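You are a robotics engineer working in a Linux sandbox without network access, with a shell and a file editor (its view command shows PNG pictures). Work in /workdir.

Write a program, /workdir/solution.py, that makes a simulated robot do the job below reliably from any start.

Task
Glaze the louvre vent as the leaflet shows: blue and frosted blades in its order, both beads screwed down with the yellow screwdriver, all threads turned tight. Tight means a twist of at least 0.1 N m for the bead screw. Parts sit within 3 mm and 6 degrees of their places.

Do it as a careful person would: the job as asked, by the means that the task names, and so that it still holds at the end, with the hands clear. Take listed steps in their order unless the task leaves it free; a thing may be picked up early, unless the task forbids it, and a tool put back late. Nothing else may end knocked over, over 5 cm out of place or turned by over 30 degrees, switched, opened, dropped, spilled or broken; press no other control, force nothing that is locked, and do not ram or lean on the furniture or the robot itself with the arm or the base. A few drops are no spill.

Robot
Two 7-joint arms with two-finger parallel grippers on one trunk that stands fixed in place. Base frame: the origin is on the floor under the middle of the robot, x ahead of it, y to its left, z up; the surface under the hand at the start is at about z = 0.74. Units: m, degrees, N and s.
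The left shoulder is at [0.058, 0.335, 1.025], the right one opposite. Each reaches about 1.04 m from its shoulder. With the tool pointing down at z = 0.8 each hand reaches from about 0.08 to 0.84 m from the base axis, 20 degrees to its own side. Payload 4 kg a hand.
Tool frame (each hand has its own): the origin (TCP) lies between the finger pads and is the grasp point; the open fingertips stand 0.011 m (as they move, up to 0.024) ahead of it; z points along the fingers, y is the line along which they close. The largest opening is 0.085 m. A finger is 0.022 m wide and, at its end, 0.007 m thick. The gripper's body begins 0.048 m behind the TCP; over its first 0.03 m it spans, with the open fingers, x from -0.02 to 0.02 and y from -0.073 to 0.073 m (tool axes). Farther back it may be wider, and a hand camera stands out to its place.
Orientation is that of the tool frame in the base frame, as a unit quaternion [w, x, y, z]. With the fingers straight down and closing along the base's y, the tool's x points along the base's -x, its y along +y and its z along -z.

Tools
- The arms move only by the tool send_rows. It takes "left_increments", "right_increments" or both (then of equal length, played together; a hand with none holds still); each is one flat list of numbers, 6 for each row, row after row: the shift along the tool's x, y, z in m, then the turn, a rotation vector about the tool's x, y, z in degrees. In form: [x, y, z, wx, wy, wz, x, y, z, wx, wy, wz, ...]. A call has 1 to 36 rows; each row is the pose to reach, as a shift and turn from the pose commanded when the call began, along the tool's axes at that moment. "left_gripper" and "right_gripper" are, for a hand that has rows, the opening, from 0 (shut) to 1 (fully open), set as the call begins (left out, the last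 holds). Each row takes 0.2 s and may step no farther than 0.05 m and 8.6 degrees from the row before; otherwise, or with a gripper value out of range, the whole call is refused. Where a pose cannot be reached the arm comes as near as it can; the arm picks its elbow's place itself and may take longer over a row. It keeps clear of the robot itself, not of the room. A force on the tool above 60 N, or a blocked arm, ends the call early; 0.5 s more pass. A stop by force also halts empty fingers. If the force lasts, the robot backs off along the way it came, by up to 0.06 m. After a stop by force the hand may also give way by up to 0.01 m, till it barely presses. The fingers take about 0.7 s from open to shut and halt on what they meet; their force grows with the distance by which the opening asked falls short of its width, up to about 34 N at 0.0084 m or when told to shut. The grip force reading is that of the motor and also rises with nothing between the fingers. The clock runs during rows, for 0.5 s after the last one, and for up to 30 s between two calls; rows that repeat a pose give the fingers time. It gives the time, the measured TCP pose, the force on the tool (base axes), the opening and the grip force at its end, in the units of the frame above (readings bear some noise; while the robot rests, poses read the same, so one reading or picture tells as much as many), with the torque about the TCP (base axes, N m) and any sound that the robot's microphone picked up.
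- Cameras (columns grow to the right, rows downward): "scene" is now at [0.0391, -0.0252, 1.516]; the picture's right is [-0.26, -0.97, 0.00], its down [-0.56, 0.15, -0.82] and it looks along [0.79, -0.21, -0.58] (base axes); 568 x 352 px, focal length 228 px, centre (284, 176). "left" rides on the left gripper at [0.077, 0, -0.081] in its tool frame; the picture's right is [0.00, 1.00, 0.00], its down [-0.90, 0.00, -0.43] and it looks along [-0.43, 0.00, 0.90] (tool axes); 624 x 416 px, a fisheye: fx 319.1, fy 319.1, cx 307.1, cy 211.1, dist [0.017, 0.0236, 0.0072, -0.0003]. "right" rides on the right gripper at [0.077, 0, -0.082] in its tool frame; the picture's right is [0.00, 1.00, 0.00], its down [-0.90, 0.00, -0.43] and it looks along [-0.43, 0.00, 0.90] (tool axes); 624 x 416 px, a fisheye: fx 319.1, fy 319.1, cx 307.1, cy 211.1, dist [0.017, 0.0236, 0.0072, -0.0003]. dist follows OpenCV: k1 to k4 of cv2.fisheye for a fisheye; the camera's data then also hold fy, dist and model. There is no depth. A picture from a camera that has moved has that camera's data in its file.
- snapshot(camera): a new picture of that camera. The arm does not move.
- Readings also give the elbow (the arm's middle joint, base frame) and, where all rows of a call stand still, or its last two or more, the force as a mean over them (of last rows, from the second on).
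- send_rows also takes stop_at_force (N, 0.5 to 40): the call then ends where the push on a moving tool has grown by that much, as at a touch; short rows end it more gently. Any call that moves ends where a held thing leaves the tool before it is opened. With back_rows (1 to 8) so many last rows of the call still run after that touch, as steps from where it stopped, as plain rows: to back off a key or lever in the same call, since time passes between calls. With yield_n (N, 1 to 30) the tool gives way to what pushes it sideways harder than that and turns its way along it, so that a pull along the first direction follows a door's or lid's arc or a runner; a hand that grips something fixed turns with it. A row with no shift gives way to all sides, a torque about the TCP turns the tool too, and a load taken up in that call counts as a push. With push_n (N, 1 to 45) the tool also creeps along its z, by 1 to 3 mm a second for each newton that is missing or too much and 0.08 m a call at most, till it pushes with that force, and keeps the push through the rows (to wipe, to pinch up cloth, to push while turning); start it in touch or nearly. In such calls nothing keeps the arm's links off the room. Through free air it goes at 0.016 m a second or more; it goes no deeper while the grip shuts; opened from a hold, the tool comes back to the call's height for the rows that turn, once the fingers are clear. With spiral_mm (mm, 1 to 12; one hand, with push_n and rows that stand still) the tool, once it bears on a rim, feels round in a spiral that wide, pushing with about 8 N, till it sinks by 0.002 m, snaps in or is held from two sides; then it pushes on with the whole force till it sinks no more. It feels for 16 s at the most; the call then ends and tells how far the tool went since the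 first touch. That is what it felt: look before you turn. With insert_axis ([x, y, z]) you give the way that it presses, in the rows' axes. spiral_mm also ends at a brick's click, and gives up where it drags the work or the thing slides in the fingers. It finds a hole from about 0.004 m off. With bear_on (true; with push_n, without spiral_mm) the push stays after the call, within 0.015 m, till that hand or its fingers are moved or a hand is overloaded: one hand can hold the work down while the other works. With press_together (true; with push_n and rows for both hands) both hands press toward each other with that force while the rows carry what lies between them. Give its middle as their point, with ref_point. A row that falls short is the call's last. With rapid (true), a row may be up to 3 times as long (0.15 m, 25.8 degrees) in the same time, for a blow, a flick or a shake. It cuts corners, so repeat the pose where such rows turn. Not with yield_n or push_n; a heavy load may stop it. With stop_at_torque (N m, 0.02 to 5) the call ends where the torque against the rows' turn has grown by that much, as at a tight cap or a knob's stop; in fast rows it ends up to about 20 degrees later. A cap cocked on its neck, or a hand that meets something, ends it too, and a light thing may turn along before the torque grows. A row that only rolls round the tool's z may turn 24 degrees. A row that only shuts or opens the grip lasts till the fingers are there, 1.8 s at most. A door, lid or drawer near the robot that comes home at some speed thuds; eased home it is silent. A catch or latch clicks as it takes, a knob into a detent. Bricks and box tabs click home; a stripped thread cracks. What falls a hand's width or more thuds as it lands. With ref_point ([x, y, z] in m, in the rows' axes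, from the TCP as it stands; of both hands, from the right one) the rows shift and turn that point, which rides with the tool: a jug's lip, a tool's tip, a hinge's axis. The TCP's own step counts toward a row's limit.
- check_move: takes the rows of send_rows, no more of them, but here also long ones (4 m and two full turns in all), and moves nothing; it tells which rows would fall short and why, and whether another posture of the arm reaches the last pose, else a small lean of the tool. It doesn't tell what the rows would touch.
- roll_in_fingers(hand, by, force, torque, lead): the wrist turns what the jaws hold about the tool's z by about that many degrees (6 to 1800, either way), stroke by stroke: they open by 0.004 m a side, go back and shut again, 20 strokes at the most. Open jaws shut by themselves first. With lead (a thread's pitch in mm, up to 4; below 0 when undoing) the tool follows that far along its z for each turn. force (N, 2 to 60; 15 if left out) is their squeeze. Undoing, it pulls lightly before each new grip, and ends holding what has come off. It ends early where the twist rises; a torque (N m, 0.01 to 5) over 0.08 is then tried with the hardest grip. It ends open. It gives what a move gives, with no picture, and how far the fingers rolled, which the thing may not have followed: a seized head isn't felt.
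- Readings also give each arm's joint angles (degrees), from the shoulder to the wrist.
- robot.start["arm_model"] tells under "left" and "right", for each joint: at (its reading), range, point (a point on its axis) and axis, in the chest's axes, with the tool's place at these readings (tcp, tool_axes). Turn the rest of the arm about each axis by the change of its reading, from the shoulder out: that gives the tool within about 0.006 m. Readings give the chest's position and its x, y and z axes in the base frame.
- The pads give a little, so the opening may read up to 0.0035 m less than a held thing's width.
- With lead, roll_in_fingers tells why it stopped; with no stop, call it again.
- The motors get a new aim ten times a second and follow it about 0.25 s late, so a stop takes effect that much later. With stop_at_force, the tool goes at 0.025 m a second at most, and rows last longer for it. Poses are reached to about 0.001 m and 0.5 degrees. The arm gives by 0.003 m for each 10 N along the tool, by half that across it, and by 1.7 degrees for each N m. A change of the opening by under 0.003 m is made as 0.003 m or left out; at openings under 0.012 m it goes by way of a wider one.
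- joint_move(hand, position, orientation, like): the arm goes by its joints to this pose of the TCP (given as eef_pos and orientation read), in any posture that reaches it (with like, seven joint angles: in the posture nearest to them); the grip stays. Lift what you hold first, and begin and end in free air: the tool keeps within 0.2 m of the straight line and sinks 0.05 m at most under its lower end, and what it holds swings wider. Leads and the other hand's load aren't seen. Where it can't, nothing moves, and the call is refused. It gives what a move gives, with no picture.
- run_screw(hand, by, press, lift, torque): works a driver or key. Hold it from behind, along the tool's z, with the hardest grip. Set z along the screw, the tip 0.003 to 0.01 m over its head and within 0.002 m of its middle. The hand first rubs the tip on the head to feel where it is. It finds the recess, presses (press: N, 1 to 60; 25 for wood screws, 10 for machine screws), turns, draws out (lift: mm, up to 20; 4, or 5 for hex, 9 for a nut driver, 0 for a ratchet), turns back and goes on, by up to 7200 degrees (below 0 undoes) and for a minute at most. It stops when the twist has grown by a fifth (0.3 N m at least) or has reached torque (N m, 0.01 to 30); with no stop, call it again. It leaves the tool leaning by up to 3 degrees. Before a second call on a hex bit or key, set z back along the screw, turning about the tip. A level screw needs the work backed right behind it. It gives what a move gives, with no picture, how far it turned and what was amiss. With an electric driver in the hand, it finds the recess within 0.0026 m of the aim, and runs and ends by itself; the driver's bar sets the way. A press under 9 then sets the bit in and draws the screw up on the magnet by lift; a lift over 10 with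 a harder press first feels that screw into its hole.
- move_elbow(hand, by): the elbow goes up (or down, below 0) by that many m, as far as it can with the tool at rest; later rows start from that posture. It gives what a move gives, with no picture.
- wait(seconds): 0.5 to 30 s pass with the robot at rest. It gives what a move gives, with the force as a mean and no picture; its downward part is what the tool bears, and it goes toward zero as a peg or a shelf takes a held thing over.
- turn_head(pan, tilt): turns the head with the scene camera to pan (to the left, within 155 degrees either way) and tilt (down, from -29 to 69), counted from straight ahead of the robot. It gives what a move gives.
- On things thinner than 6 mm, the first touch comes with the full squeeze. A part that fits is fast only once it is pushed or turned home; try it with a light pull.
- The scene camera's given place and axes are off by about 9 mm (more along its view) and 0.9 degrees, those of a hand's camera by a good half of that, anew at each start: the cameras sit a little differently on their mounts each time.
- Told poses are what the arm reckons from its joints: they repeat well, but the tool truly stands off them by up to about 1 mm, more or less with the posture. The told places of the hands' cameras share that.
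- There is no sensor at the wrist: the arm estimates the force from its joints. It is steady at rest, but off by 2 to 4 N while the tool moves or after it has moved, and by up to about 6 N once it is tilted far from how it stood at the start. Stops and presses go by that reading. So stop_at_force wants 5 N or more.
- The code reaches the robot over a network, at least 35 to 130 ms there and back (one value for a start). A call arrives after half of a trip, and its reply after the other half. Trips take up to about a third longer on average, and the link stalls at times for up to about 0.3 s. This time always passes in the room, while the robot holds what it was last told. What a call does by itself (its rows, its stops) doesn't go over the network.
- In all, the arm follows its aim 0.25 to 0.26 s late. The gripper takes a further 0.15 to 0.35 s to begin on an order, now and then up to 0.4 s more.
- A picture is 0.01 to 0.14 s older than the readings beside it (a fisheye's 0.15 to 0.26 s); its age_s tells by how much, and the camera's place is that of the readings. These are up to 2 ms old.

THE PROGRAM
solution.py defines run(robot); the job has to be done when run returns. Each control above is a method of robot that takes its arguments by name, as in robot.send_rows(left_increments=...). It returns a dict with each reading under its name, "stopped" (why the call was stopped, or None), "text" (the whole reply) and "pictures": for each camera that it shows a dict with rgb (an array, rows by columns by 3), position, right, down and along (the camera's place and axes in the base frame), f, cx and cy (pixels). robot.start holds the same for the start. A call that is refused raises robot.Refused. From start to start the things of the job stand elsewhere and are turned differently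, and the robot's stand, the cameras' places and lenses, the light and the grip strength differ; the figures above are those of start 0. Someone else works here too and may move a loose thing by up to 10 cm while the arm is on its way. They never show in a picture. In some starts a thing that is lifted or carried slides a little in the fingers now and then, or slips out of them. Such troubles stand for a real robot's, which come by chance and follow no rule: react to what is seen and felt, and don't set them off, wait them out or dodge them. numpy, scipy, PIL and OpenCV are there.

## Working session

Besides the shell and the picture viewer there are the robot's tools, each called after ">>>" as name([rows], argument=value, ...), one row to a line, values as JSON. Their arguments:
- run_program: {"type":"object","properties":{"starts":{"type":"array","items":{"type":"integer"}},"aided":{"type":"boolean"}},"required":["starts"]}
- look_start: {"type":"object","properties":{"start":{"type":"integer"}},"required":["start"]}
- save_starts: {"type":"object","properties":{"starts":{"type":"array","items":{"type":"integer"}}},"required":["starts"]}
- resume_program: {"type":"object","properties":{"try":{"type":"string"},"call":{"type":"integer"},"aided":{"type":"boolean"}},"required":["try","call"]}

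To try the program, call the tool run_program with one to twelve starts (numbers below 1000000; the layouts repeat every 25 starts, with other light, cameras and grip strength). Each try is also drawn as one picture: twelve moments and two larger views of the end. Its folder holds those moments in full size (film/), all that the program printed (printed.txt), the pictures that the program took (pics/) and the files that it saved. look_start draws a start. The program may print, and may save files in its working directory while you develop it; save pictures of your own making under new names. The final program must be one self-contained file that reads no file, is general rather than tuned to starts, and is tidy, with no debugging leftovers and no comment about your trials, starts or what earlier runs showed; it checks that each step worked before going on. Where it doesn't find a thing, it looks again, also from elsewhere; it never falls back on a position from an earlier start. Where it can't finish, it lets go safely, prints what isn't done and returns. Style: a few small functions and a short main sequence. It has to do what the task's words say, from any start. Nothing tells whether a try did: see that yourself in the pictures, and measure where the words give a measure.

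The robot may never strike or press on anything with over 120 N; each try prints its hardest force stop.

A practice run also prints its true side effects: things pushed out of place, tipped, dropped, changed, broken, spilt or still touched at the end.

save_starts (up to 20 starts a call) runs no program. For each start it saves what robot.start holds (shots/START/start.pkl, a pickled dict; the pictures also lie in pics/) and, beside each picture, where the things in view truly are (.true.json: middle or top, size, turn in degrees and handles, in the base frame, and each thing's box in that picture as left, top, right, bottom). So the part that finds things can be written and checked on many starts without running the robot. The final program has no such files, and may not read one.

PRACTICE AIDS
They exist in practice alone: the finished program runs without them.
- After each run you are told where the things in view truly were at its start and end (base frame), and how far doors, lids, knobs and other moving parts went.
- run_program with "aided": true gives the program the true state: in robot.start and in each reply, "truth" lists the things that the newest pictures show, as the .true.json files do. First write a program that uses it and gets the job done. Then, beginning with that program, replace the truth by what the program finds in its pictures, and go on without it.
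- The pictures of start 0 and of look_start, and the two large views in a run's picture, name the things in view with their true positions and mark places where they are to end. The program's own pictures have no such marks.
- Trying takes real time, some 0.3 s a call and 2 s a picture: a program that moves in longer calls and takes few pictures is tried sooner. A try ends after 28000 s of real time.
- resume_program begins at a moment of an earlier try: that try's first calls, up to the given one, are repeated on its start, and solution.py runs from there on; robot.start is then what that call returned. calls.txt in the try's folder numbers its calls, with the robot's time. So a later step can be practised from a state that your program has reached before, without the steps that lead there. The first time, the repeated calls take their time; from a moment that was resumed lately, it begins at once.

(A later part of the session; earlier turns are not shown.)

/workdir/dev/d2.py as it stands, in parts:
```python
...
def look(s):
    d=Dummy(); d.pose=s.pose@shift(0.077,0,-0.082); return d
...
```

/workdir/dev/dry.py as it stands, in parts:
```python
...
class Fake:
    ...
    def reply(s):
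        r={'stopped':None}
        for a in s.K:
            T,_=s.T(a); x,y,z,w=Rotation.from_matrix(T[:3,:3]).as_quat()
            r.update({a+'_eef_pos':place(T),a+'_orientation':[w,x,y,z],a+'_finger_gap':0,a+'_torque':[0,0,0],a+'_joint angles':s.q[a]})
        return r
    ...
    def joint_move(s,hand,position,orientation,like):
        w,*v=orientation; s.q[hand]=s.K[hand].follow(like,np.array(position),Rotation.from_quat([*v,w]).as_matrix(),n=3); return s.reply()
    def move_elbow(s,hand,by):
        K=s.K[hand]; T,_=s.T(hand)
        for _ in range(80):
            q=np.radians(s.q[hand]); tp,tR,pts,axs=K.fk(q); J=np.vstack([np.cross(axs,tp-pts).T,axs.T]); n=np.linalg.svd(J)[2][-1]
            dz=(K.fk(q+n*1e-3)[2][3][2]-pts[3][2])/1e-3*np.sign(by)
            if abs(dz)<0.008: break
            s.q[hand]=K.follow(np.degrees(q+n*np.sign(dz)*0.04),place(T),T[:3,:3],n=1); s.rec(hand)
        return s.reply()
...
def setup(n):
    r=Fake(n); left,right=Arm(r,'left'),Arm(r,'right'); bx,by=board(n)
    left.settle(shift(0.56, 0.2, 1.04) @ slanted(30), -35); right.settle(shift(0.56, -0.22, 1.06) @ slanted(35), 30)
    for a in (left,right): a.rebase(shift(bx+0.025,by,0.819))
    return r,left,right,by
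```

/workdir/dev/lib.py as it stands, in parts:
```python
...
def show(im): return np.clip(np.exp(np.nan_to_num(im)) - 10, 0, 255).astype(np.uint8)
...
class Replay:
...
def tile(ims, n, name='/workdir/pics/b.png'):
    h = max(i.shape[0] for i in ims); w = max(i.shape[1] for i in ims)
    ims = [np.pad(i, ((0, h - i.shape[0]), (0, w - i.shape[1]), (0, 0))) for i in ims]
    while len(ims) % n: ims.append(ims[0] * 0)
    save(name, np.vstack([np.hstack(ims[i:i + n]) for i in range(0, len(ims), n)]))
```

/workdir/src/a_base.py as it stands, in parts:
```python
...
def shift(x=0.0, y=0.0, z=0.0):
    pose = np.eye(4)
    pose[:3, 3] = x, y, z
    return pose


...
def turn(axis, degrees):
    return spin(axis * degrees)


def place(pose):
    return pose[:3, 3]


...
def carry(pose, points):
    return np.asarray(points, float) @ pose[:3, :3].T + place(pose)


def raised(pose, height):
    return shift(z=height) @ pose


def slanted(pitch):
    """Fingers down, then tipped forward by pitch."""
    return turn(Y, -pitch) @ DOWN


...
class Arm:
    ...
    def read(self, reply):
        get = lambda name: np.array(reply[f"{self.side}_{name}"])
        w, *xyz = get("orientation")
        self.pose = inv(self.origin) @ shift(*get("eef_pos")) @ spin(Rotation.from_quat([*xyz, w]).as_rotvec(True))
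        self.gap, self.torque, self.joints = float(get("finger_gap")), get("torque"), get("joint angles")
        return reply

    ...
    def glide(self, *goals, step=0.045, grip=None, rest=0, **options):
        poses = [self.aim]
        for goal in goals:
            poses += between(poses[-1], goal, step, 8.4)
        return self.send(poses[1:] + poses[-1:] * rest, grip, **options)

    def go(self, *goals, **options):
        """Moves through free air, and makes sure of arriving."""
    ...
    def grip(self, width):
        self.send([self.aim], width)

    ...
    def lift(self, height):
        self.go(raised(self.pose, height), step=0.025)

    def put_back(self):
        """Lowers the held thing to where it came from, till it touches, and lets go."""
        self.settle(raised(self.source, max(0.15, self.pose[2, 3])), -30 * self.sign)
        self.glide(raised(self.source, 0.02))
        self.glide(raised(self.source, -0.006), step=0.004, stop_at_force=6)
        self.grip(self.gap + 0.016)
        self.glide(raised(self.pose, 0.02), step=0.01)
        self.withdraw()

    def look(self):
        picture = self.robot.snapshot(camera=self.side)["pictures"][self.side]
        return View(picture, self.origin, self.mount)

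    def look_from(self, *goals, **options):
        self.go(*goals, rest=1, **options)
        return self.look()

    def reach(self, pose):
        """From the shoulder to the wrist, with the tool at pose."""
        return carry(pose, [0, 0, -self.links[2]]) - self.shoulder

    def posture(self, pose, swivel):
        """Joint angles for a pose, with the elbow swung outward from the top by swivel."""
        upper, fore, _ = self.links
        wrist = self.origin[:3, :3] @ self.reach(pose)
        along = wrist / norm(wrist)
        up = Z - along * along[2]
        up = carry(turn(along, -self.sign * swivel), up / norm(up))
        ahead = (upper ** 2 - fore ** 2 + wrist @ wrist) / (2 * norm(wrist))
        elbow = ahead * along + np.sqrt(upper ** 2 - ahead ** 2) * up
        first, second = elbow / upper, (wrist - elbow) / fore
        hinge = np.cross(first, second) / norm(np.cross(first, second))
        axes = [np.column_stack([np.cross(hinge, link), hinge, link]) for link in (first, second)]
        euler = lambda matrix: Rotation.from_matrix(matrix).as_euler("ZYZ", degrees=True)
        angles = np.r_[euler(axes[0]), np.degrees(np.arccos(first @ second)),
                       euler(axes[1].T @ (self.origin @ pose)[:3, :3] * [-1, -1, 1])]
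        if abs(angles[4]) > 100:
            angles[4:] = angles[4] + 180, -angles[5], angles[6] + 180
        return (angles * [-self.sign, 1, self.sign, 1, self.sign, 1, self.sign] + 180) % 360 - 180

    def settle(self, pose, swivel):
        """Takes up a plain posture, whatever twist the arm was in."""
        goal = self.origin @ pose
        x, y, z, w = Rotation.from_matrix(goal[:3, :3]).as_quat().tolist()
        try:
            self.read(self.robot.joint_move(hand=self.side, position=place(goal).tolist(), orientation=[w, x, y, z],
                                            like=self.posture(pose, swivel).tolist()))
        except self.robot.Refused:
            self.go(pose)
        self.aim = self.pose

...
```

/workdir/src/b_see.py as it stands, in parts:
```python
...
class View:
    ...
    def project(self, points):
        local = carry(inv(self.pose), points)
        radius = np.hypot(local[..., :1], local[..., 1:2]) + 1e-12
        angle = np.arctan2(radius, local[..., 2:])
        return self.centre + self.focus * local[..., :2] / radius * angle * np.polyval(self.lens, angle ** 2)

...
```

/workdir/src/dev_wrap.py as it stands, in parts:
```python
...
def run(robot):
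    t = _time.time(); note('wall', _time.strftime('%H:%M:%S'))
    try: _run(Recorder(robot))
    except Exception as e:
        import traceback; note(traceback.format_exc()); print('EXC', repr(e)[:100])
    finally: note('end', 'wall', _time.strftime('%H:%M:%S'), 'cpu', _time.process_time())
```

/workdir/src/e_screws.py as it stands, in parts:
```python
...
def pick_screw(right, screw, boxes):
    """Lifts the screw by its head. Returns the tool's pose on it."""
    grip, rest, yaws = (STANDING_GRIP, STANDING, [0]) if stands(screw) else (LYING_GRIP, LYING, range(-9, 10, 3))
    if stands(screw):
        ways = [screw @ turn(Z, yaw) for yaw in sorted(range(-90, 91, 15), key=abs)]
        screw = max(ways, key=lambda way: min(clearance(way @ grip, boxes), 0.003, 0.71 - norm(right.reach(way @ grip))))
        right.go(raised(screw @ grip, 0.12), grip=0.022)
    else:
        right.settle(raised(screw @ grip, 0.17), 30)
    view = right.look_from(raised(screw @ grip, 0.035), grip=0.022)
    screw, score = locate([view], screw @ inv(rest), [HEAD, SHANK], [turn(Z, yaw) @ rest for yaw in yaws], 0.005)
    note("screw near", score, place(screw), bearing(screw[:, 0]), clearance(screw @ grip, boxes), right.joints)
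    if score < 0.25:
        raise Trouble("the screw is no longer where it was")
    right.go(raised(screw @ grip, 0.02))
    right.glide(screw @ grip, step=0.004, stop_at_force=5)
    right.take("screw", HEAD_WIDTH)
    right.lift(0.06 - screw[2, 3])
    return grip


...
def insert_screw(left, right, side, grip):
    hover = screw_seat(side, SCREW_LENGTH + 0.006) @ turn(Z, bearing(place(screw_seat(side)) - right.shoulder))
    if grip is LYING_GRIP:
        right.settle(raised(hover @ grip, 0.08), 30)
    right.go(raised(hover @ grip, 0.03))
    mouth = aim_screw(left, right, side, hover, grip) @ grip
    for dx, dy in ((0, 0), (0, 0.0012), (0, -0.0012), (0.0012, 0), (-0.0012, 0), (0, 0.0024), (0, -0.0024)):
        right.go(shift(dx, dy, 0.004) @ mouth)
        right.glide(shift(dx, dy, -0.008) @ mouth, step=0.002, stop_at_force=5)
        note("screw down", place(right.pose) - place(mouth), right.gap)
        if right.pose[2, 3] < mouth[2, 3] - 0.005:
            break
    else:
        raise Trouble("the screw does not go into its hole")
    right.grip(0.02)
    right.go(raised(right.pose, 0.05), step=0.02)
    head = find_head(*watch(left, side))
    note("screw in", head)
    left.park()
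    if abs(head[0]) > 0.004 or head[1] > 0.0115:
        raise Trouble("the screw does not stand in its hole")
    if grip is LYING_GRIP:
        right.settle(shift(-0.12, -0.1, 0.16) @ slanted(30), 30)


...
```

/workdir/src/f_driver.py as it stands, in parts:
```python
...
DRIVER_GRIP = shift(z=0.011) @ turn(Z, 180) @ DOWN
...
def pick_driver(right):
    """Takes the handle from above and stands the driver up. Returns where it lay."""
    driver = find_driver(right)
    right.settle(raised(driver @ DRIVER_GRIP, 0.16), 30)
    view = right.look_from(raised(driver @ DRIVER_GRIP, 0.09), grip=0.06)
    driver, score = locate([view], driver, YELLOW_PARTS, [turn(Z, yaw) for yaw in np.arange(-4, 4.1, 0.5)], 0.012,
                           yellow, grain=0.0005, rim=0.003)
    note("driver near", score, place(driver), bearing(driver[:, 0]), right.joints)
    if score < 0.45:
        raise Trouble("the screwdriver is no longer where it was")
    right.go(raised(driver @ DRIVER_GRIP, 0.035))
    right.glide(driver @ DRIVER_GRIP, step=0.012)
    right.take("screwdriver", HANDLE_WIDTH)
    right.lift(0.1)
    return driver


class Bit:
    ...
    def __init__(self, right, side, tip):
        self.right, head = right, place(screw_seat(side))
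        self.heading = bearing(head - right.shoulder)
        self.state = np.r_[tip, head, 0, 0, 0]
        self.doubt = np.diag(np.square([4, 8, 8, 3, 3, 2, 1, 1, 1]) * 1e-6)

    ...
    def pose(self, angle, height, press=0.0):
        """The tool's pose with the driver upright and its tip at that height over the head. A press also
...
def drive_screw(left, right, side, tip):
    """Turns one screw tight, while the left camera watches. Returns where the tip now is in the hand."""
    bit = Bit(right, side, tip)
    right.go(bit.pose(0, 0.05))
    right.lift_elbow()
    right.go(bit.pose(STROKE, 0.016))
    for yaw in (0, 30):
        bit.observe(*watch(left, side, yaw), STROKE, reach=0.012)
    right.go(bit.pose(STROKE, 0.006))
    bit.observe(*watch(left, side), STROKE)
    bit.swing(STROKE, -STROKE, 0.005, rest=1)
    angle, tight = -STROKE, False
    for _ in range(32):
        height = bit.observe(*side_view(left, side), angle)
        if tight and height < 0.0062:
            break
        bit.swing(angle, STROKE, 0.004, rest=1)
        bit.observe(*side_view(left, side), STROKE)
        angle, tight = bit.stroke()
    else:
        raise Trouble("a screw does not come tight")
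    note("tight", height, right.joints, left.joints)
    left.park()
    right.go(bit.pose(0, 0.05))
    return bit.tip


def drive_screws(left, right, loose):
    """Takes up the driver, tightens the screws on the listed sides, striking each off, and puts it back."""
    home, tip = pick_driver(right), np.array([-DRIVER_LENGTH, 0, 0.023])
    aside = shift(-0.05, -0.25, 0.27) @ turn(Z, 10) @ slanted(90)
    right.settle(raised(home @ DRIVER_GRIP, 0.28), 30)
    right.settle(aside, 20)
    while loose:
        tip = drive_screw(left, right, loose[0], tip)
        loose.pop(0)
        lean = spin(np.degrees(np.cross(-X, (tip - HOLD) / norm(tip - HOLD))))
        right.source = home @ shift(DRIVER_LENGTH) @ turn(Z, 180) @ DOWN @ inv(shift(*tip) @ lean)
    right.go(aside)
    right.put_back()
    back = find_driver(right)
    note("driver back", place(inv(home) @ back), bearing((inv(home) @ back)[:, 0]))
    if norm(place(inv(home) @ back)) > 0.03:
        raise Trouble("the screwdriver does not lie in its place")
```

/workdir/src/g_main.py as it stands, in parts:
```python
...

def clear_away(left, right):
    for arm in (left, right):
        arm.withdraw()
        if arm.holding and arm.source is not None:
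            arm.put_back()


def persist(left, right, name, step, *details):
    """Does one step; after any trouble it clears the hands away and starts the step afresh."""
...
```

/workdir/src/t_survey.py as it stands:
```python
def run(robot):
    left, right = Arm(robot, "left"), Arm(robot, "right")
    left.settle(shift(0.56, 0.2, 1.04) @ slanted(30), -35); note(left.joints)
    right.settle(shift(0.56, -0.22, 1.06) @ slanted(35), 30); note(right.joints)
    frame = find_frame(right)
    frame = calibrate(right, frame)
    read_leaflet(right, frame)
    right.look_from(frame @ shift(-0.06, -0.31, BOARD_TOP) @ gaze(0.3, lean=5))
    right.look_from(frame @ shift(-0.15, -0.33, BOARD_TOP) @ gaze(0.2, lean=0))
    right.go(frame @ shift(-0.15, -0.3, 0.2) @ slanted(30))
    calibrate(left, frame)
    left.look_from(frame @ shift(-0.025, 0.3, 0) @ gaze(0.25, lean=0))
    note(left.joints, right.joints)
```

```bash
cd /workdir/src; python - <<'E'
def sub(f,a,b):
    s=open(f).read(); assert a in s,(f,a); open(f,'w').write(s.replace(a,b))
s=open('a_base.py').read()
a=s.index('    def put_back(self):'); b=s.index('    def look(self):'); s=s[:a]+s[b:]
a=s.index('    def settle(self'); 
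s=s[:a]+'''    def settle(self, pose):
        """Takes up a plain posture, whatever twist the arm was in. Both elbows lean right, away from the
        wall, unless the last joint would then be near its stop."""
        postures = [self.posture(pose, -self.sign * swivel) for swivel in (30, 15, 45, 0, 60, -15, -30)]
        like = min(postures, key=lambda angles: max(abs(angles[6]), 160))
        goal = self.origin @ pose
        x, y, z, w = Rotation.from_matrix(goal[:3, :3]).as_quat().tolist()
        try:
            self.read(self.robot.joint_move(hand=self.side, position=place(goal).tolist(), orientation=[w, x, y, z],
                                            like=like.tolist()))
        except self.robot.Refused:
            self.go(pose)
        self.aim = self.pose

    def lift_elbow(self):
        self.read(self.robot.move_elbow(hand=self.side, by=0.3))
        self.aim = self.pose

    def standoff(self, pose):
        """High over pose and within easy reach, where the hand is free to swing round."""
        out = self.reach(pose) * [1, 1, 0]
        return shift(*Z * (0.25 - pose[2, 3]) - out * max(0, 1 - 0.5 / norm(out))) @ pose

    def rise(self):
        self.aim = self.pose
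        self.glide(raised(self.pose, max(0.03, 0.11 - self.pose[2, 3])), self.standoff(self.pose), step=0.03)

    def park(self):
        self.go(self.rest)
        self.settle(self.rest)

    def withdraw(self):
        """Rises clear of the work from any pose, puts back what it holds and goes to its rest."""
        self.rise()
        if self.holding and self.source is not None:
            self.settle(self.standoff(self.source))
            self.glide(raised(self.source, 0.11), raised(self.source, 0.02))
            self.glide(raised(self.source, -0.006), step=0.004, stop_at_force=6)
            self.grip(self.gap + 0.016)
            self.rise()
        self.settle(self.rest)


'''
s=s.replace("np.sqrt(upper ** 2 - ahead ** 2)","np.sqrt(max(upper ** 2 - ahead ** 2, 1e-4))").replace("first, second = elbow / upper, (wrist - elbow) / fore","first, second = elbow / norm(elbow), (wrist - elbow) / norm(wrist - elbow)")
open('a_base.py','w').write(s)
sub('e_screws.py','''        right.go(raised(screw @ grip, 0.12), grip=0.022)
    else:
        right.settle(raised(screw @ grip, 0.17), 30)
    view = right.look_from(raised(screw @ grip, 0.035), grip=0.022)''','''    else:
        right.settle(right.standoff(screw @ grip))
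    view = right.look_from(raised(screw @ grip, 0.1), raised(screw @ grip, 0.035), grip=0.022)''')
sub('e_screws.py','right.settle(raised(hover @ grip, 0.08), 30)','right.rise()\n        right.settle(raised(hover @ grip, 0.1))')
sub('e_screws.py','right.settle(shift(-0.12, -0.1, 0.16) @ slanted(30), 30)','right.withdraw()')
sub('f_driver.py','right.settle(raised(driver @ DRIVER_GRIP, 0.16), 30)','right.settle(right.standoff(driver @ DRIVER_GRIP))')
sub('f_driver.py','''    right.lift(0.1)
''','''    right.lift(0.08)
    right.go(right.standoff(right.pose))
    right.settle(shift(-0.02, -0.25, 0.27) @ turn(Z, 10) @ slanted(90))
''')
sub('f_driver.py','''    aside = shift(-0.05, -0.25, 0.27) @ turn(Z, 10) @ slanted(90)
    right.settle(raised(home @ DRIVER_GRIP, 0.28), 30)
    right.settle(aside, 20)
''','')
sub('f_driver.py','''    right.go(aside)
    right.put_back()
''','''    right.go(shift(y=-0.15) @ right.pose)
    right.withdraw()
''')
sub('f_driver.py','for yaw in (0, 30):','for yaw in (0, 22):')
sub('f_driver.py','[4, 8, 8, 3, 3, 2, 1, 1, 1]','[4, 8, 8, 2, 1.5, 2, 1, 1, 1]')
sub('g_main.py','''def clear_away(left, right):
    for arm in (left, right):
        arm.withdraw()
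        if arm.holding and arm.source is not None:
            arm.put_back()


''','')
sub('g_main.py','            clear_away(left, right)\n','            left.withdraw()\n            right.withdraw()\n')
sub('g_main.py','slanted(30), -35)','slanted(30))')
sub('g_main.py','slanted(35), 30)','slanted(35))')
sub('../dev/dry.py','slanted(30), -35)','slanted(30))')
sub('../dev/dry.py','slanted(35), 30)','slanted(35))')
sub('../dev/dry.py',"a+'_finger_gap':0","a+'_finger_gap':0.01")
E
cd ..; python dev/d2.py 4 11 22 16 2>&1 | tail -60
```

```text
[[-175.0, 175.0], [-126.0, 126.0], [-175.0, 175.0], [2.0, 145.0], [-175.0, 175.0], [-117.0, 117.0], [-175.0, 175.0]]
4 (0.695, -0.15)
  screw1  l elbow y-by 0.30..0.41 z>1.22 span 0.56..0.586 q 12:46 36:62 -1:45 75:82 -107:-26 43:56 0:56
  screw1  r elbow y-by -0.52..-0.11 z>1.23 span 0.36..0.611 q -71:15 24:60 -61:17 69:123 29:67 13:62 -107:10
  screw-1 l elbow y-by 0.31..0.40 z>1.29 span 0.43..0.571 q 19:44 32:51 3:43 80:111 -128:-24 35:62 -1:82
  screw-1 r elbow y-by -0.51..-0.10 z>1.27 span 0.36..0.562 q -76:21 23:55 -63:11 81:123 30:73 -18:35 -57:4
  pickd   r elbow y-by -0.36..-0.17 z>1.23 span 0.42..0.657 q -52:5 27:60 -42:27 54:112 -21:33 5:87 -154:3
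  drive1  l elbow y-by 0.31..0.42 z>1.22 span 0.50..0.587 q 10:44 36:62 -5:42 75:95 -158:-23 41:56 -1:86
  drive1  r elbow y-by -0.39..0.01 z>1.23 span 0.37..0.593 q -46:33 41:62 -46:-3 73:121 -75:92 -84:-50 -48:49
  drive-1 l elbow y-by 0.29..0.40 z>1.29 span 0.36..0.571 q 18:44 32:51 1:43 80:123 -175:-23 35:64 -2:97
  drive-1 r elbow y-by -0.29..0.01 z>1.28 span 0.28..0.452 q -20:37 31:53 -29:1 105:137 -75:84 -101:-58 -29:30
  back    r elbow y-by -0.38..-0.19 z>1.25 span 0.28..0.651 q -57:-2 27:58 -51:27 56:138 -24:33 -73:83 -153:12
11 (0.745, 0.05)
  screw1  l elbow y-by 0.19..0.31 z>1.19 span 0.59..0.626 q -4:22 39:66 6:44 64:75 -93:-35 60:67 25:45
  screw1  r elbow y-by -0.48..-0.19 z>1.17 span 0.42..0.693 q -25:36 32:71 -44:-7 39:111 40:89 14:66 -119:-20
  screw-1 l elbow y-by 0.19..0.31 z>1.28 span 0.46..0.588 q -5:21 37:53 7:43 75:103 -101:-34 57:71 25:73
  screw-1 r elbow y-by -0.55..-0.19 z>1.22 span 0.34..0.668 q -42:39 24:63 -48:38 49:129 30:70 -30:44 -84:-26
  pickd   r elbow y-by -0.48..-0.31 z>1.18 span 0.50..0.683 q -24:15 30:68 -49:-23 43:96 25:44 21:90 -37:164
  drive1  l elbow y-by 0.20..0.32 z>1.19 span 0.50..0.626 q -5:20 38:66 0:41 64:95 -129:-32 51:67 24:74
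  drive1  r elbow y-by -0.47..-0.11 z>1.12 span 0.42..0.701 q -15:43 47:78 -62:-1 35:111 -80:119 -76:-17 -73:71
  drive-1 l elbow y-by 0.20..0.32 z>1.28 span 0.34..0.588 q -6:20 36:53 3:41 75:127 -140:-32 56:71 24:94
  drive-1 r elbow y-by -0.40..-0.11 z>1.24 span 0.41..0.567 q -3:51 39:59 -41:-3 80:113 -74:88 -86:-44 -44:44
  back    r elbow y-by -0.48..-0.34 z>1.20 span 0.37..0.676 q -25:11 33:66 -49:-21 46:122 3:44 -61:86 -37:163
22 (0.695, 0.05)
  screw1  l elbow y-by 0.17..0.29 z>1.22 span 0.54..0.576 q -1:28 34:62 12:51 78:87 -99:-36 56:71 30:54
  screw1  r elbow y-by -0.49..-0.17 z>1.21 span 0.37..0.649 q -31:42 27:65 -49:-17 56:121 43:94 15:71 -133:-31
  screw-1 l elbow y-by 0.18..0.29 z>1.29 span 0.41..0.542 q -0:28 32:51 14:50 87:114 -104:-35 56:78 29:80
  screw-1 r elbow y-by -0.56..-0.33 z>1.18 span 0.29..0.624 q -40:14 20:69 -56:4 64:136 -14:112 -76:87 -170:32
  pickd   r elbow y-by -0.49..-0.48 z>1.22 span 0.46..0.634 q -31:-15 29:62 -49:-39 61:104 25:46 35:90 -42:160
  drive1  l elbow y-by 0.18..0.30 z>1.22 span 0.45..0.576 q -2:27 33:62 8:48 78:106 -133:-34 56:71 29:77
  drive1  r elbow y-by -0.47..-0.11 z>1.18 span 0.38..0.659 q -16:46 45:69 -47:-1 53:120 -78:103 -78:-36 -60:60
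  drive-1 l elbow y-by 0.18..0.29 z>1.29 span 0.29..0.542 q -1:27 31:51 9:48 87:137 -142:-34 55:80 29:97
  drive-1 r elbow y-by -0.40..-0.12 z>1.26 span 0.37..0.529 q -2:53 36:56 -31:-4 89:121 -73:86 -91:-49 -38:39
  back    r elbow y-by -0.49..-0.34 z>1.24 span 0.32..0.629 q -31:12 29:60 -49:-20 62:130 4:46 -66:86 -42:160
16 (0.695, 0.0)
  screw1  l elbow y-by 0.21..0.32 z>1.23 span 0.54..0.572 q 3:33 33:61 9:49 79:87 -102:-33 55:67 23:55
  screw1  r elbow y-by -0.46..-0.23 z>1.26 span 0.27..0.627 q -39:17 18:56 -50:14 63:140 23:116 -43:45 -96:-12
  screw-1 l elbow y-by 0.21..0.31 z>1.29 span 0.41..0.543 q 5:33 31:51 11:48 87:115 -110:-32 52:74 22:80
  screw-1 r elbow y-by -0.64..-0.13 z>1.24 span 0.31..0.603 q -78:55 22:58 -65:44 70:133 7:54 -1:53 -105:-10
  pickd   r elbow y-by -0.50..-0.27 z>1.19 span 0.44..0.635 q -34:16 25:68 -67:-16 60:107 27:53 12:94 -40:156
  drive1  l elbow y-by 0.21..0.33 z>1.23 span 0.46..0.572 q 1:32 33:61 6:47 79:105 -140:-31 54:67 21:79
  drive1  r elbow y-by -0.46..-0.08 z>1.19 span 0.37..0.639 q -24:43 44:67 -47:-3 60:122 -77:100 -81:-40 -56:56
  drive-1 l elbow y-by 0.21..0.31 z>1.29 span 0.30..0.543 q 4:32 31:51 6:46 87:135 -151:-31 51:77 21:96
  drive-1 r elbow y-by -0.37..-0.08 z>1.27 span 0.34..0.505 q -5:50 34:55 -31:-3 94:126 -74:84 -93:-52 -35:36
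  back    r elbow y-by -0.51..-0.30 z>1.20 span 0.31..0.630 q -38:8 28:66 -67:-18 62:133 4:55 -68:90 -33:156
```

```bash
cd /workdir; cat > b.sh <<'E'
#!/bin/bash
./build.sh "${1:-None}" a_base.py b_see.py c_blades.py d_beads.py e_screws.py f_driver.py ${2:-g_main.py}
E
chmod +x b.sh; ./b.sh
```

```text
(no output)
```

>>> run_program(starts=[4,11,1,16])

```text
start 4: the program ran to its end; ended at 383 s after 233 calls; force stops 0; side effects: none; picture: runs/019_start4/film.png
truly, at the start (base frame, m): blue blade middle [0.695, 0.096, 0.79], turned -90.0 degrees; frosted blade middle [0.695, 0.06, 0.79], turned -90.0 degrees; frosted blade middle [0.695, 0.168, 0.79], turned -90.0 degrees; blue blade middle [0.695, 0.132, 0.79], turned -90.0 degrees; frosted blade middle [0.695, 0.24, 0.79], turned -90.0 degrees; blue blade middle [0.695, 0.204, 0.79], turned -90.0 degrees; glazing bead middle [0.695, -0.365, 0.768], turned 0.0 degrees; glazing bead middle [0.695, -0.425, 0.768], turned 0.0 degrees; bead screw middle [0.66, -0.549, 0.764], turned 44.0 degrees; bead screw middle [0.61, -0.508, 0.764], turned 106.0 degrees; louvre frame middle [0.72, -0.15, 0.79], turned -90.0 degrees; louvre job board middle [0.695, -0.15, 0.755], turned -90.0 degrees
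truly, at the end (base frame, m): blue blade middle [0.721, -0.05, 0.789], turned 90.0 degrees; frosted blade middle [0.721, -0.09, 0.789], turned 90.0 degrees; frosted blade middle [0.721, -0.13, 0.789], turned 90.0 degrees; blue blade middle [0.721, -0.17, 0.789], turned 90.0 degrees; frosted blade middle [0.721, -0.21, 0.789], turned 90.0 degrees; blue blade middle [0.721, -0.25, 0.789], turned 90.0 degrees; glazing bead middle [0.695, -0.365, 0.768], turned 0.0 degrees; glazing bead middle [0.698, -0.421, 0.768], turned 0.0 degrees; bead screw middle [0.66, -0.549, 0.764], turned 44.0 degrees; bead screw middle [0.61, -0.508, 0.764], turned 106.0 degrees; cross screwdriver middle [0.74, -0.51, 0.77], turned 0.0 degrees; louvre frame middle [0.721, -0.149, 0.79], turned -90.0 degrees; louvre job board middle [0.695, -0.15, 0.755], turned -90.0 degrees; louvre leaflet middle [1.068, -0.428, 0.873], turned -86.0 degrees
far bead: the bead is no longer where it was
far bead: a bead does not go onto its pins
far bead: the bead is no longer where it was
far bead: the bead is no longer where it was
EXC Trouble('far bead')

start 11: the program ran to its end; ended at 369 s after 222 calls; force stops 0; side effects: none; picture: runs/019_start11/film.png
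truly, at the start (base frame, m): blue blade middle [0.745, 0.296, 0.79], turned -90.0 degrees; frosted blade middle [0.745, 0.26, 0.79], turned -90.0 degrees; frosted blade middle [0.745, 0.368, 0.79], turned -90.0 degrees; blue blade middle [0.745, 0.332, 0.79], turned -90.0 degrees; frosted blade middle [0.745, 0.44, 0.79], turned -90.0 degrees; blue blade middle [0.745, 0.404, 0.79], turned -90.0 degrees; glazing bead middle [0.745, -0.165, 0.768], turned 0.0 degrees; glazing bead middle [0.745, -0.225, 0.768], turned 0.0 degrees; bead screw middle [0.634, -0.016, 0.764], turned 79.0 degrees; bead screw middle [0.589, -0.259, 0.764], turned -14.0 degrees
truly, at the end (base frame, m): blue blade middle [0.771, 0.15, 0.789], turned 90.0 degrees; frosted blade middle [0.77, 0.11, 0.789], turned 90.0 degrees; frosted blade middle [0.769, 0.07, 0.789], turned 90.0 degrees; blue blade middle [0.77, 0.03, 0.789], turned 90.0 degrees; frosted blade middle [0.769, -0.01, 0.789], turned 90.0 degrees; blue blade middle [0.77, -0.05, 0.789], turned 90.0 degrees; glazing bead middle [0.745, -0.165, 0.768], turned 0.0 degrees; glazing bead middle [0.745, -0.225, 0.768], turned 0.0 degrees; bead screw middle [0.634, -0.016, 0.764], turned 79.0 degrees; bead screw middle [0.589, -0.259, 0.764], turned -14.0 degrees; cross screwdriver middle [0.79, -0.31, 0.77], turned 0.0 degrees; louvre frame middle [0.77, 0.05, 0.79], turned -90.0 degrees; louvre job board middle [0.745, 0.05, 0.755], turned -90.0 degrees
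far bead: the bead is no longer where it was
far bead: the bead is no longer where it was
far bead: the bead is no longer where it was
far bead: the bead is no longer where it was
EXC Trouble('far bead')

start 1: the program ran to its end; ended at 367 s after 229 calls; force stops 0; side effects: none; picture: runs/019_start1/film.png
truly, at the start (base frame, m): blue blade middle [0.695, 0.296, 0.79], turned -90.0 degrees; frosted blade middle [0.695, 0.26, 0.79], turned -90.0 degrees; frosted blade middle [0.695, 0.368, 0.79], turned -90.0 degrees; blue blade middle [0.695, 0.332, 0.79], turned -90.0 degrees; frosted blade middle [0.695, 0.44, 0.79], turned -90.0 degrees; blue blade middle [0.695, 0.404, 0.79], turned -90.0 degrees; glazing bead middle [0.695, -0.165, 0.768], turned 0.0 degrees; glazing bead middle [0.695, -0.225, 0.768], turned 0.0 degrees; bead screw middle [0.517, -0.292, 0.744], turned -54.0 degrees; bead screw middle [0.564, -0.078, 0.764], turned 138.0 degrees; cross screwdriver middle [0.74, -0.31, 0.77], turned 0.0 degrees; louvre frame middle [0.72, 0.05, 0.79], turned -90.0 degrees; louvre job board middle [0.695, 0.05, 0.755], turned -90.0 degrees
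truly, at the end (base frame, m): blue blade middle [0.722, 0.15, 0.789], turned 90.0 degrees; frosted blade middle [0.722, 0.11, 0.789], turned 90.0 degrees; frosted blade middle [0.721, 0.07, 0.789], turned 90.0 degrees; blue blade middle [0.721, 0.03, 0.789], turned 90.0 degrees; frosted blade middle [0.721, -0.01, 0.789], turned 90.0 degrees; blue blade middle [0.721, -0.05, 0.789], turned 90.0 degrees; glazing bead middle [0.695, -0.165, 0.768], turned 0.0 degrees; glazing bead middle [0.695, -0.225, 0.768], turned 0.0 degrees; bead screw middle [0.517, -0.292, 0.744], turned -54.0 degrees; bead screw middle [0.564, -0.078, 0.764], turned 138.0 degrees; cross screwdriver middle [0.74, -0.31, 0.77], turned 0.0 degrees; louvre frame middle [0.721, 0.05, 0.79], turned -90.0 degrees; louvre job board middle [0.695, 0.05, 0.755], turned -90.0 degrees; louvre leaflet middle [1.036, -0.14, 0.873], turned -91.0 degrees
blade 6: stopped in row 5 (left hand): the held thing left the tool; the commanded pose is now the measured one
far bead: the bead is no longer where it was
far bead: the bead is no longer where it was
far bead: the bead is no longer where it was
far bead: the bead is no longer where it was
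EXC Trouble('far bead')

start 16: the program ran to its end; ended at 337 s after 210 calls; force stops 0; side effects: none; picture: runs/019_start16/film.png
truly, at the start (base frame, m): blue blade middle [0.695, 0.246, 0.79], turned -90.0 degrees; frosted blade middle [0.695, 0.21, 0.79], turned -90.0 degrees; frosted blade middle [0.695, 0.318, 0.79], turned -90.0 degrees; blue blade middle [0.695, 0.282, 0.79], turned -90.0 degrees; frosted blade middle [0.695, 0.39, 0.79], turned -90.0 degrees; blue blade middle [0.695, 0.354, 0.79], turned -90.0 degrees; glazing bead middle [0.695, -0.215, 0.768], turned 0.0 degrees; glazing bead middle [0.695, -0.275, 0.768], turned 0.0 degrees; bead screw middle [0.521, -0.394, 0.749], turned -79.0 degrees; bead screw middle [0.553, -0.428, 0.749], turned 127.0 degrees; cross screwdriver middle [0.74, -0.36, 0.77], turned 0.0 degrees; louvre frame middle [0.72, 0.0, 0.79], turned -90.0 degrees; louvre job board middle [0.695, 0.0, 0.755], turned -90.0 degrees
truly, at the end (base frame, m): blue blade middle [0.721, 0.1, 0.789], turned 90.0 degrees; frosted blade middle [0.72, 0.06, 0.789], turned 90.0 degrees; frosted blade middle [0.719, 0.02, 0.789], turned 90.0 degrees; blue blade middle [0.719, -0.02, 0.789], turned 90.0 degrees; frosted blade middle [0.721, -0.06, 0.789], turned 90.0 degrees; blue blade middle [0.719, -0.1, 0.79], turned 90.0 degrees; glazing bead middle [0.695, -0.215, 0.768], turned 0.0 degrees; glazing bead middle [0.695, -0.275, 0.768], turned 0.0 degrees; bead screw middle [0.553, -0.428, 0.749], turned 127.0 degrees; cross screwdriver middle [0.74, -0.36, 0.77], turned 0.0 degrees; louvre frame middle [0.72, 0.0, 0.79], turned -90.0 degrees; louvre job board middle [0.695, 0.0, 0.755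], turned -90.0 degrees; louvre leaflet middle [1.051, -0.178, 0.873], turned -91.0 degrees
far bead: the bead is no longer where it was
far bead: the bead is no longer where it was
far bead: the bead is no longer where it was
far bead: the bead is no longer where it was
EXC Trouble('far bead')
```

```bash
cd /workdir; grep -E "bead|TROUBLE|MISS|REFUSED" runs/019_start4/notes.txt | cut -c1-230 | head -20; grep -E "bead" runs/019_start11/notes.txt | cut -c1-150| head -4; grep -hE "\] (blade|seated|short)" runs/019_start{1,16}/notes.txt | cut -c1-120
```

```text
[289|176] bead -0.2 0.4575 [-0.0316 -0.217  -0.0361] 0.0279
[289|176] bead -0.26 0.5086 [-0.0244 -0.2752 -0.0464] -0.1674
[292|178] bead near 0.4367 [-0.0252 -0.2751 -0.0479] -0.0279 [-33.4  38.9 -32.5 101.7  41.   23.4 -23.8]
[292|178] TROUBLE far bead the bead is no longer where it was
[300|184] bead -0.2 0.451 [-0.0323 -0.2169 -0.0354] 0.1116
[300|184] bead -0.26 0.4666 [-0.0254 -0.2748 -0.0471] 0.0164
[300|184] bead -0.32 0.1565 [-0.0127 -0.3284 -0.0468] 22.9859
[300|184] bead -0.38 0.24 [-0.0191 -0.3999 -0.0502] -0.1674
[300|184] bead -0.44 0.1853 [-0.1571 -0.4062 -0.0352] 11.3255
[304|186] bead -0.2 0.483 [-0.019  -0.2142 -0.0505] 0.4163
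[304|186] bead -0.26 0.5138 [-0.027  -0.2761 -0.0447] 0.2396
[307|188] bead near 0.4524 [-0.0251 -0.2751 -0.0479] -0.0394 [-34.   38.8 -32.6 101.8  39.3  23.1 -21.4]
[317|194] bead held 0.3419 0.399 [-0.0001 -0.0012  0.0006] [ 0. -0. -0.] [ 0.0019  0.0032 -0.0013] -0.145 [0.22 0.24 0.27 0.28 0.31 0.34 0.34 0.33 0.29 0.26 0.26 0.24 0.2 ]
[322|196] bead down 8 [-0.     -0.0013  0.005 ] [-0.2   0.03 -0.1 ] [-11.9  77.3 -67.   29.   41.3  77.2  79.6]
[324|198] bead down 8 [0.0003 0.0003 0.0059] [-0.23  0.13  0.04] [-11.5  77.2 -66.5  28.6  40.8  77.1  79.3]
[327|200] bead down 8 [-0.0001 -0.0004  0.0054] [-0.44 -0.07  0.01] [-12.1  76.8 -66.   29.9  40.3  76.6  79.4]
[330|202] bead down 8 [ 0.0001 -0.0002  0.0053] [-0.2  -0.25 -0.16] [-11.5  76.9 -65.5  28.9  39.8  76.9  79.7]
[333|204] bead down 8 [ 0.0002 -0.0003  0.0054] [-0.38 -0.17 -0.11] [-12.1  77.  -65.3  29.1  39.1  76.8  80.3]
[333|204] TROUBLE far bead a bead does not go onto its pins
[355|215] bead -0.2 0.4558 [-0.0333 -0.2199 -0.0344] 0.1395
[295|176] bead -0.2 0.4579 [-0.0257 -0.2149 -0.047 ] -0.0837
[295|176] bead -0.26 0.4461 [-0.0258 -0.2749 -0.0459] -0.0279
[295|176] bead -0.32 0.1447 [-0.0093 -0.3293 -0.052 ] 22.3257
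[295|176] bead -0.38 0.2423 [-0.0182 -0.401  -0.0517] -0.1674
[98|50] blade 0.977 0.2066 [-0.002  -0.0003 -0.0044] -0.8514 [ 0.0007 -0.0001 -0.0002] 0.387 [3.862  4.4098 4.7664]
[104|52] short 0.0002 [0.01 0.57 0.36] [  9.5  67.8 -38.4  64.2  16.2  19.3 -36.2]
[106|55] seated 0.9279 [0.     0.0001 0.    ] [ -1.4  49.4  14.3  92.5 -88.   69.6  58. ]
[132|73] blade 1.0776 0.247 [ 0.0004 -0.0003 -0.0023] -0.1843 [ 0.001  -0.0042 -0.0004] -0.4065 [5.3877 5.3625 5.2891]
[138|75] short 0.0007 [0.1  0.78 0.31] [  5.2  65.5 -37.9  70.5  11.1  16.1 -30.1]
[143|78] seated 1.0845 [ 0.      0.0003 -0.    ] [  1.3  48.5  11.2  93.3 -89.4  64.5  56.8]
[167|96] blade 1.1573 0.2138 [ 0.0024 -0.0072 -0.0019] 2.3473 [ 0.0009 -0.0043 -0.0004] 0.174 [5.4253 5.3983 5.325 ]
[173|98] short 0.0006 [0.31 0.55 0.17] [  1.6  63.8 -37.2  77.5  10.    9.9 -27.5]
[177|101] seated 1.0136 [ 0.      0.0001 -0.    ] [  2.9  48.4   6.7  93.5 -90.8  59.5  57.2]
[201|119] blade 1.0088 0.2045 [-0.0003 -0.0003 -0.0025] -0.1618 [ 0.0009  0.0015 -0.0008] 0.1065 [3.7976 4.353  4.7125]
[207|121] short -0.0004 [0.31 0.71 0.54] [ -5.6  64.8 -42.6  77.5  12.   15.6 -24.2]
[211|124] seated 0.9585 [0.     0.0003 0.    ] [  4.2  48.4   1.6  93.  -91.8  53.7  56.6]
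[234|142] blade 1.1337 0.1922 [-0.002   0.0002 -0.0022] -0.0539 [ 0.0016 -0.0011 -0.0008] -0.245 [5.4867 5.4606 5.3889]
[240|144] short -0.0002 [0.38 0.46 0.55] [-11.1  65.2 -45.   79.3  12.   16.8 -20. ]
[244|147] seated 0.7734 [0.     0.0001 0.    ] [  5.8  48.8  -3.2  92.4 -93.6  47.8  57. ]
[287|178] blade 0.9703 0.1751 [-0.0011 -0.0013 -0.0026] -0.2921 [ 0.002  -0.0013 -0.0004] -0.4065 [3.7304 4.286  4.6444]
[293|180] short 0.0011 [0.51 0.51 0.42] [-17.8  67.  -50.6  81.   22.2  18.9 -24.4]
[296|183] seated 1.0306 [0.     0.0006 0.    ] [ 16.   49.2   6.5  91.2 -99.7  50.6  54.8]
[104|50] blade 0.9471 0.1924 [ 0.001   0.0006 -0.005 ] -0.1618 [-0.0011  0.0035 -0.0002] 0.6 [3.7406 4.3189 4.6898]
[110|52] short 0.0018 [-0.18  0.02 -0.04] [  3.4  65.3 -39.2  71.5  12.   16.4 -29.5]
[113|55] seated 0.9649 [ 0.     -0.0007  0.    ] [  2.   49.1  10.8  92.8 -89.8  64.1  57.1]
[137|73] blade 1.0104 0.2417 [ 0.0003  0.0029 -0.0022] -0.6395 [-0.0013 -0.001  -0.0004] -0.213 [5.2802 5.3094 5.259 ]
[142|75] short 0.0011 [-0.26 -0.05  0.25] [ -2.   64.9 -41.1  74.1   8.6  17.5 -22.7]
[145|78] seated 1.0691 [ 0.     -0.0008 -0.    ] [  3.9  49.    6.7  92.9 -91.4  58.7  56.7]
[169|96] blade 1.0539 0.1907 [ 0.0023  0.0032 -0.0025] -0.0 [-0.0008  0.0029 -0.0008] 0.142 [5.3973 5.4283 5.3777]
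[175|98] short 0.001 [-0.14  0.21  0.32] [ -6.9  63.8 -41.7  78.5   5.2  16.  -16.7]
[178|101] seated 0.6934 [ 0.     -0.0007  0.    ] [  5.4  48.9   1.7  92.5 -92.1  52.9  55.9]
[203|119] blade 0.9794 0.19 [ 0.003   0.0024 -0.005 ] 0.0539 [-0.0014 -0.0003 -0.0011] 0.426 [3.6527 4.2425 4.6191]
[209|121] short 0.0007 [-0.17 -0.07  0.14] [-11.9  63.6 -43.   80.5   2.8  17.1 -11.3]
[212|124] seated 0.8397 [ 0.     -0.0007  0.    ] [  6.8  49.3  -3.2  91.4 -93.2  46.8  55.8]
[236|142] blade 1.0704 0.1635 [ 0.0024 -0.0045 -0.0025] 1.1223 [-0.0002  0.0006 -0.0017] -0.4225 [5.309  5.3407 5.2903]
[242|144] short 0.0022 [-0.26  0.18  0.36] [-16.2  63.8 -43.7  82.9   0.8  16.   -6.3]
[245|147] seated 1.1566 [ 0.     -0.0009  0.    ] [  7.8  50.4  -9.   89.6 -93.6  40.5  55.5]
[271|165] blade 0.9272 0.1399 [-0.     -0.0026 -0.0045] 0.0 [-0.0003 -0.0024 -0.0015] -0.245 [3.7473 4.3353 4.7078]
[277|167] short 0.0011 [-0.18 -0.03  0.23] [-20.9  64.4 -45.   81.9   0.   20.8  -2.1]
[280|170] seated 0.981 [ 0.     -0.0008  0.    ] [  9.6  51.8 -13.   87.4 -95.   35.1  55.9]
```

```bash
cd /workdir; cat > dev/s4.py <<'E'
exec(open('/workdir/dev/lib.py').read())
r=Replay('019_start4'); 
of=fit; ims=[]
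def fit(view,pose,outline,spans,*a,**k):
    out=of(view,pose,outline,spans,*a,**k)
    if r.n in (176,188,194):
        if not hasattr(view,'dbg'): view.dbg=cv2.resize(show(view.image),None,fx=1.5,fy=1.5); ims.append(view.dbg)
        if out[1]>0.335 and len(outline)>100:
            for p in view.project(carry(out[0],np.array(outline)[:,:3])): cv2.circle(view.dbg,(int(p[0]*1.5+0.5),int(p[1]*1.5+0.5)),0,(0,255,0),-1)
    return out
note=lambda *a:None
try: run(r)
except (Done,Trouble) as e: print(e)
tile(ims,2)
E
python dev/s4.py
```

```text
far bead: the bead is no longer where it was
far bead: a bead does not go onto its pins
far bead: the bead is no longer where it was
far bead: the bead is no longer where it was
far bead
```

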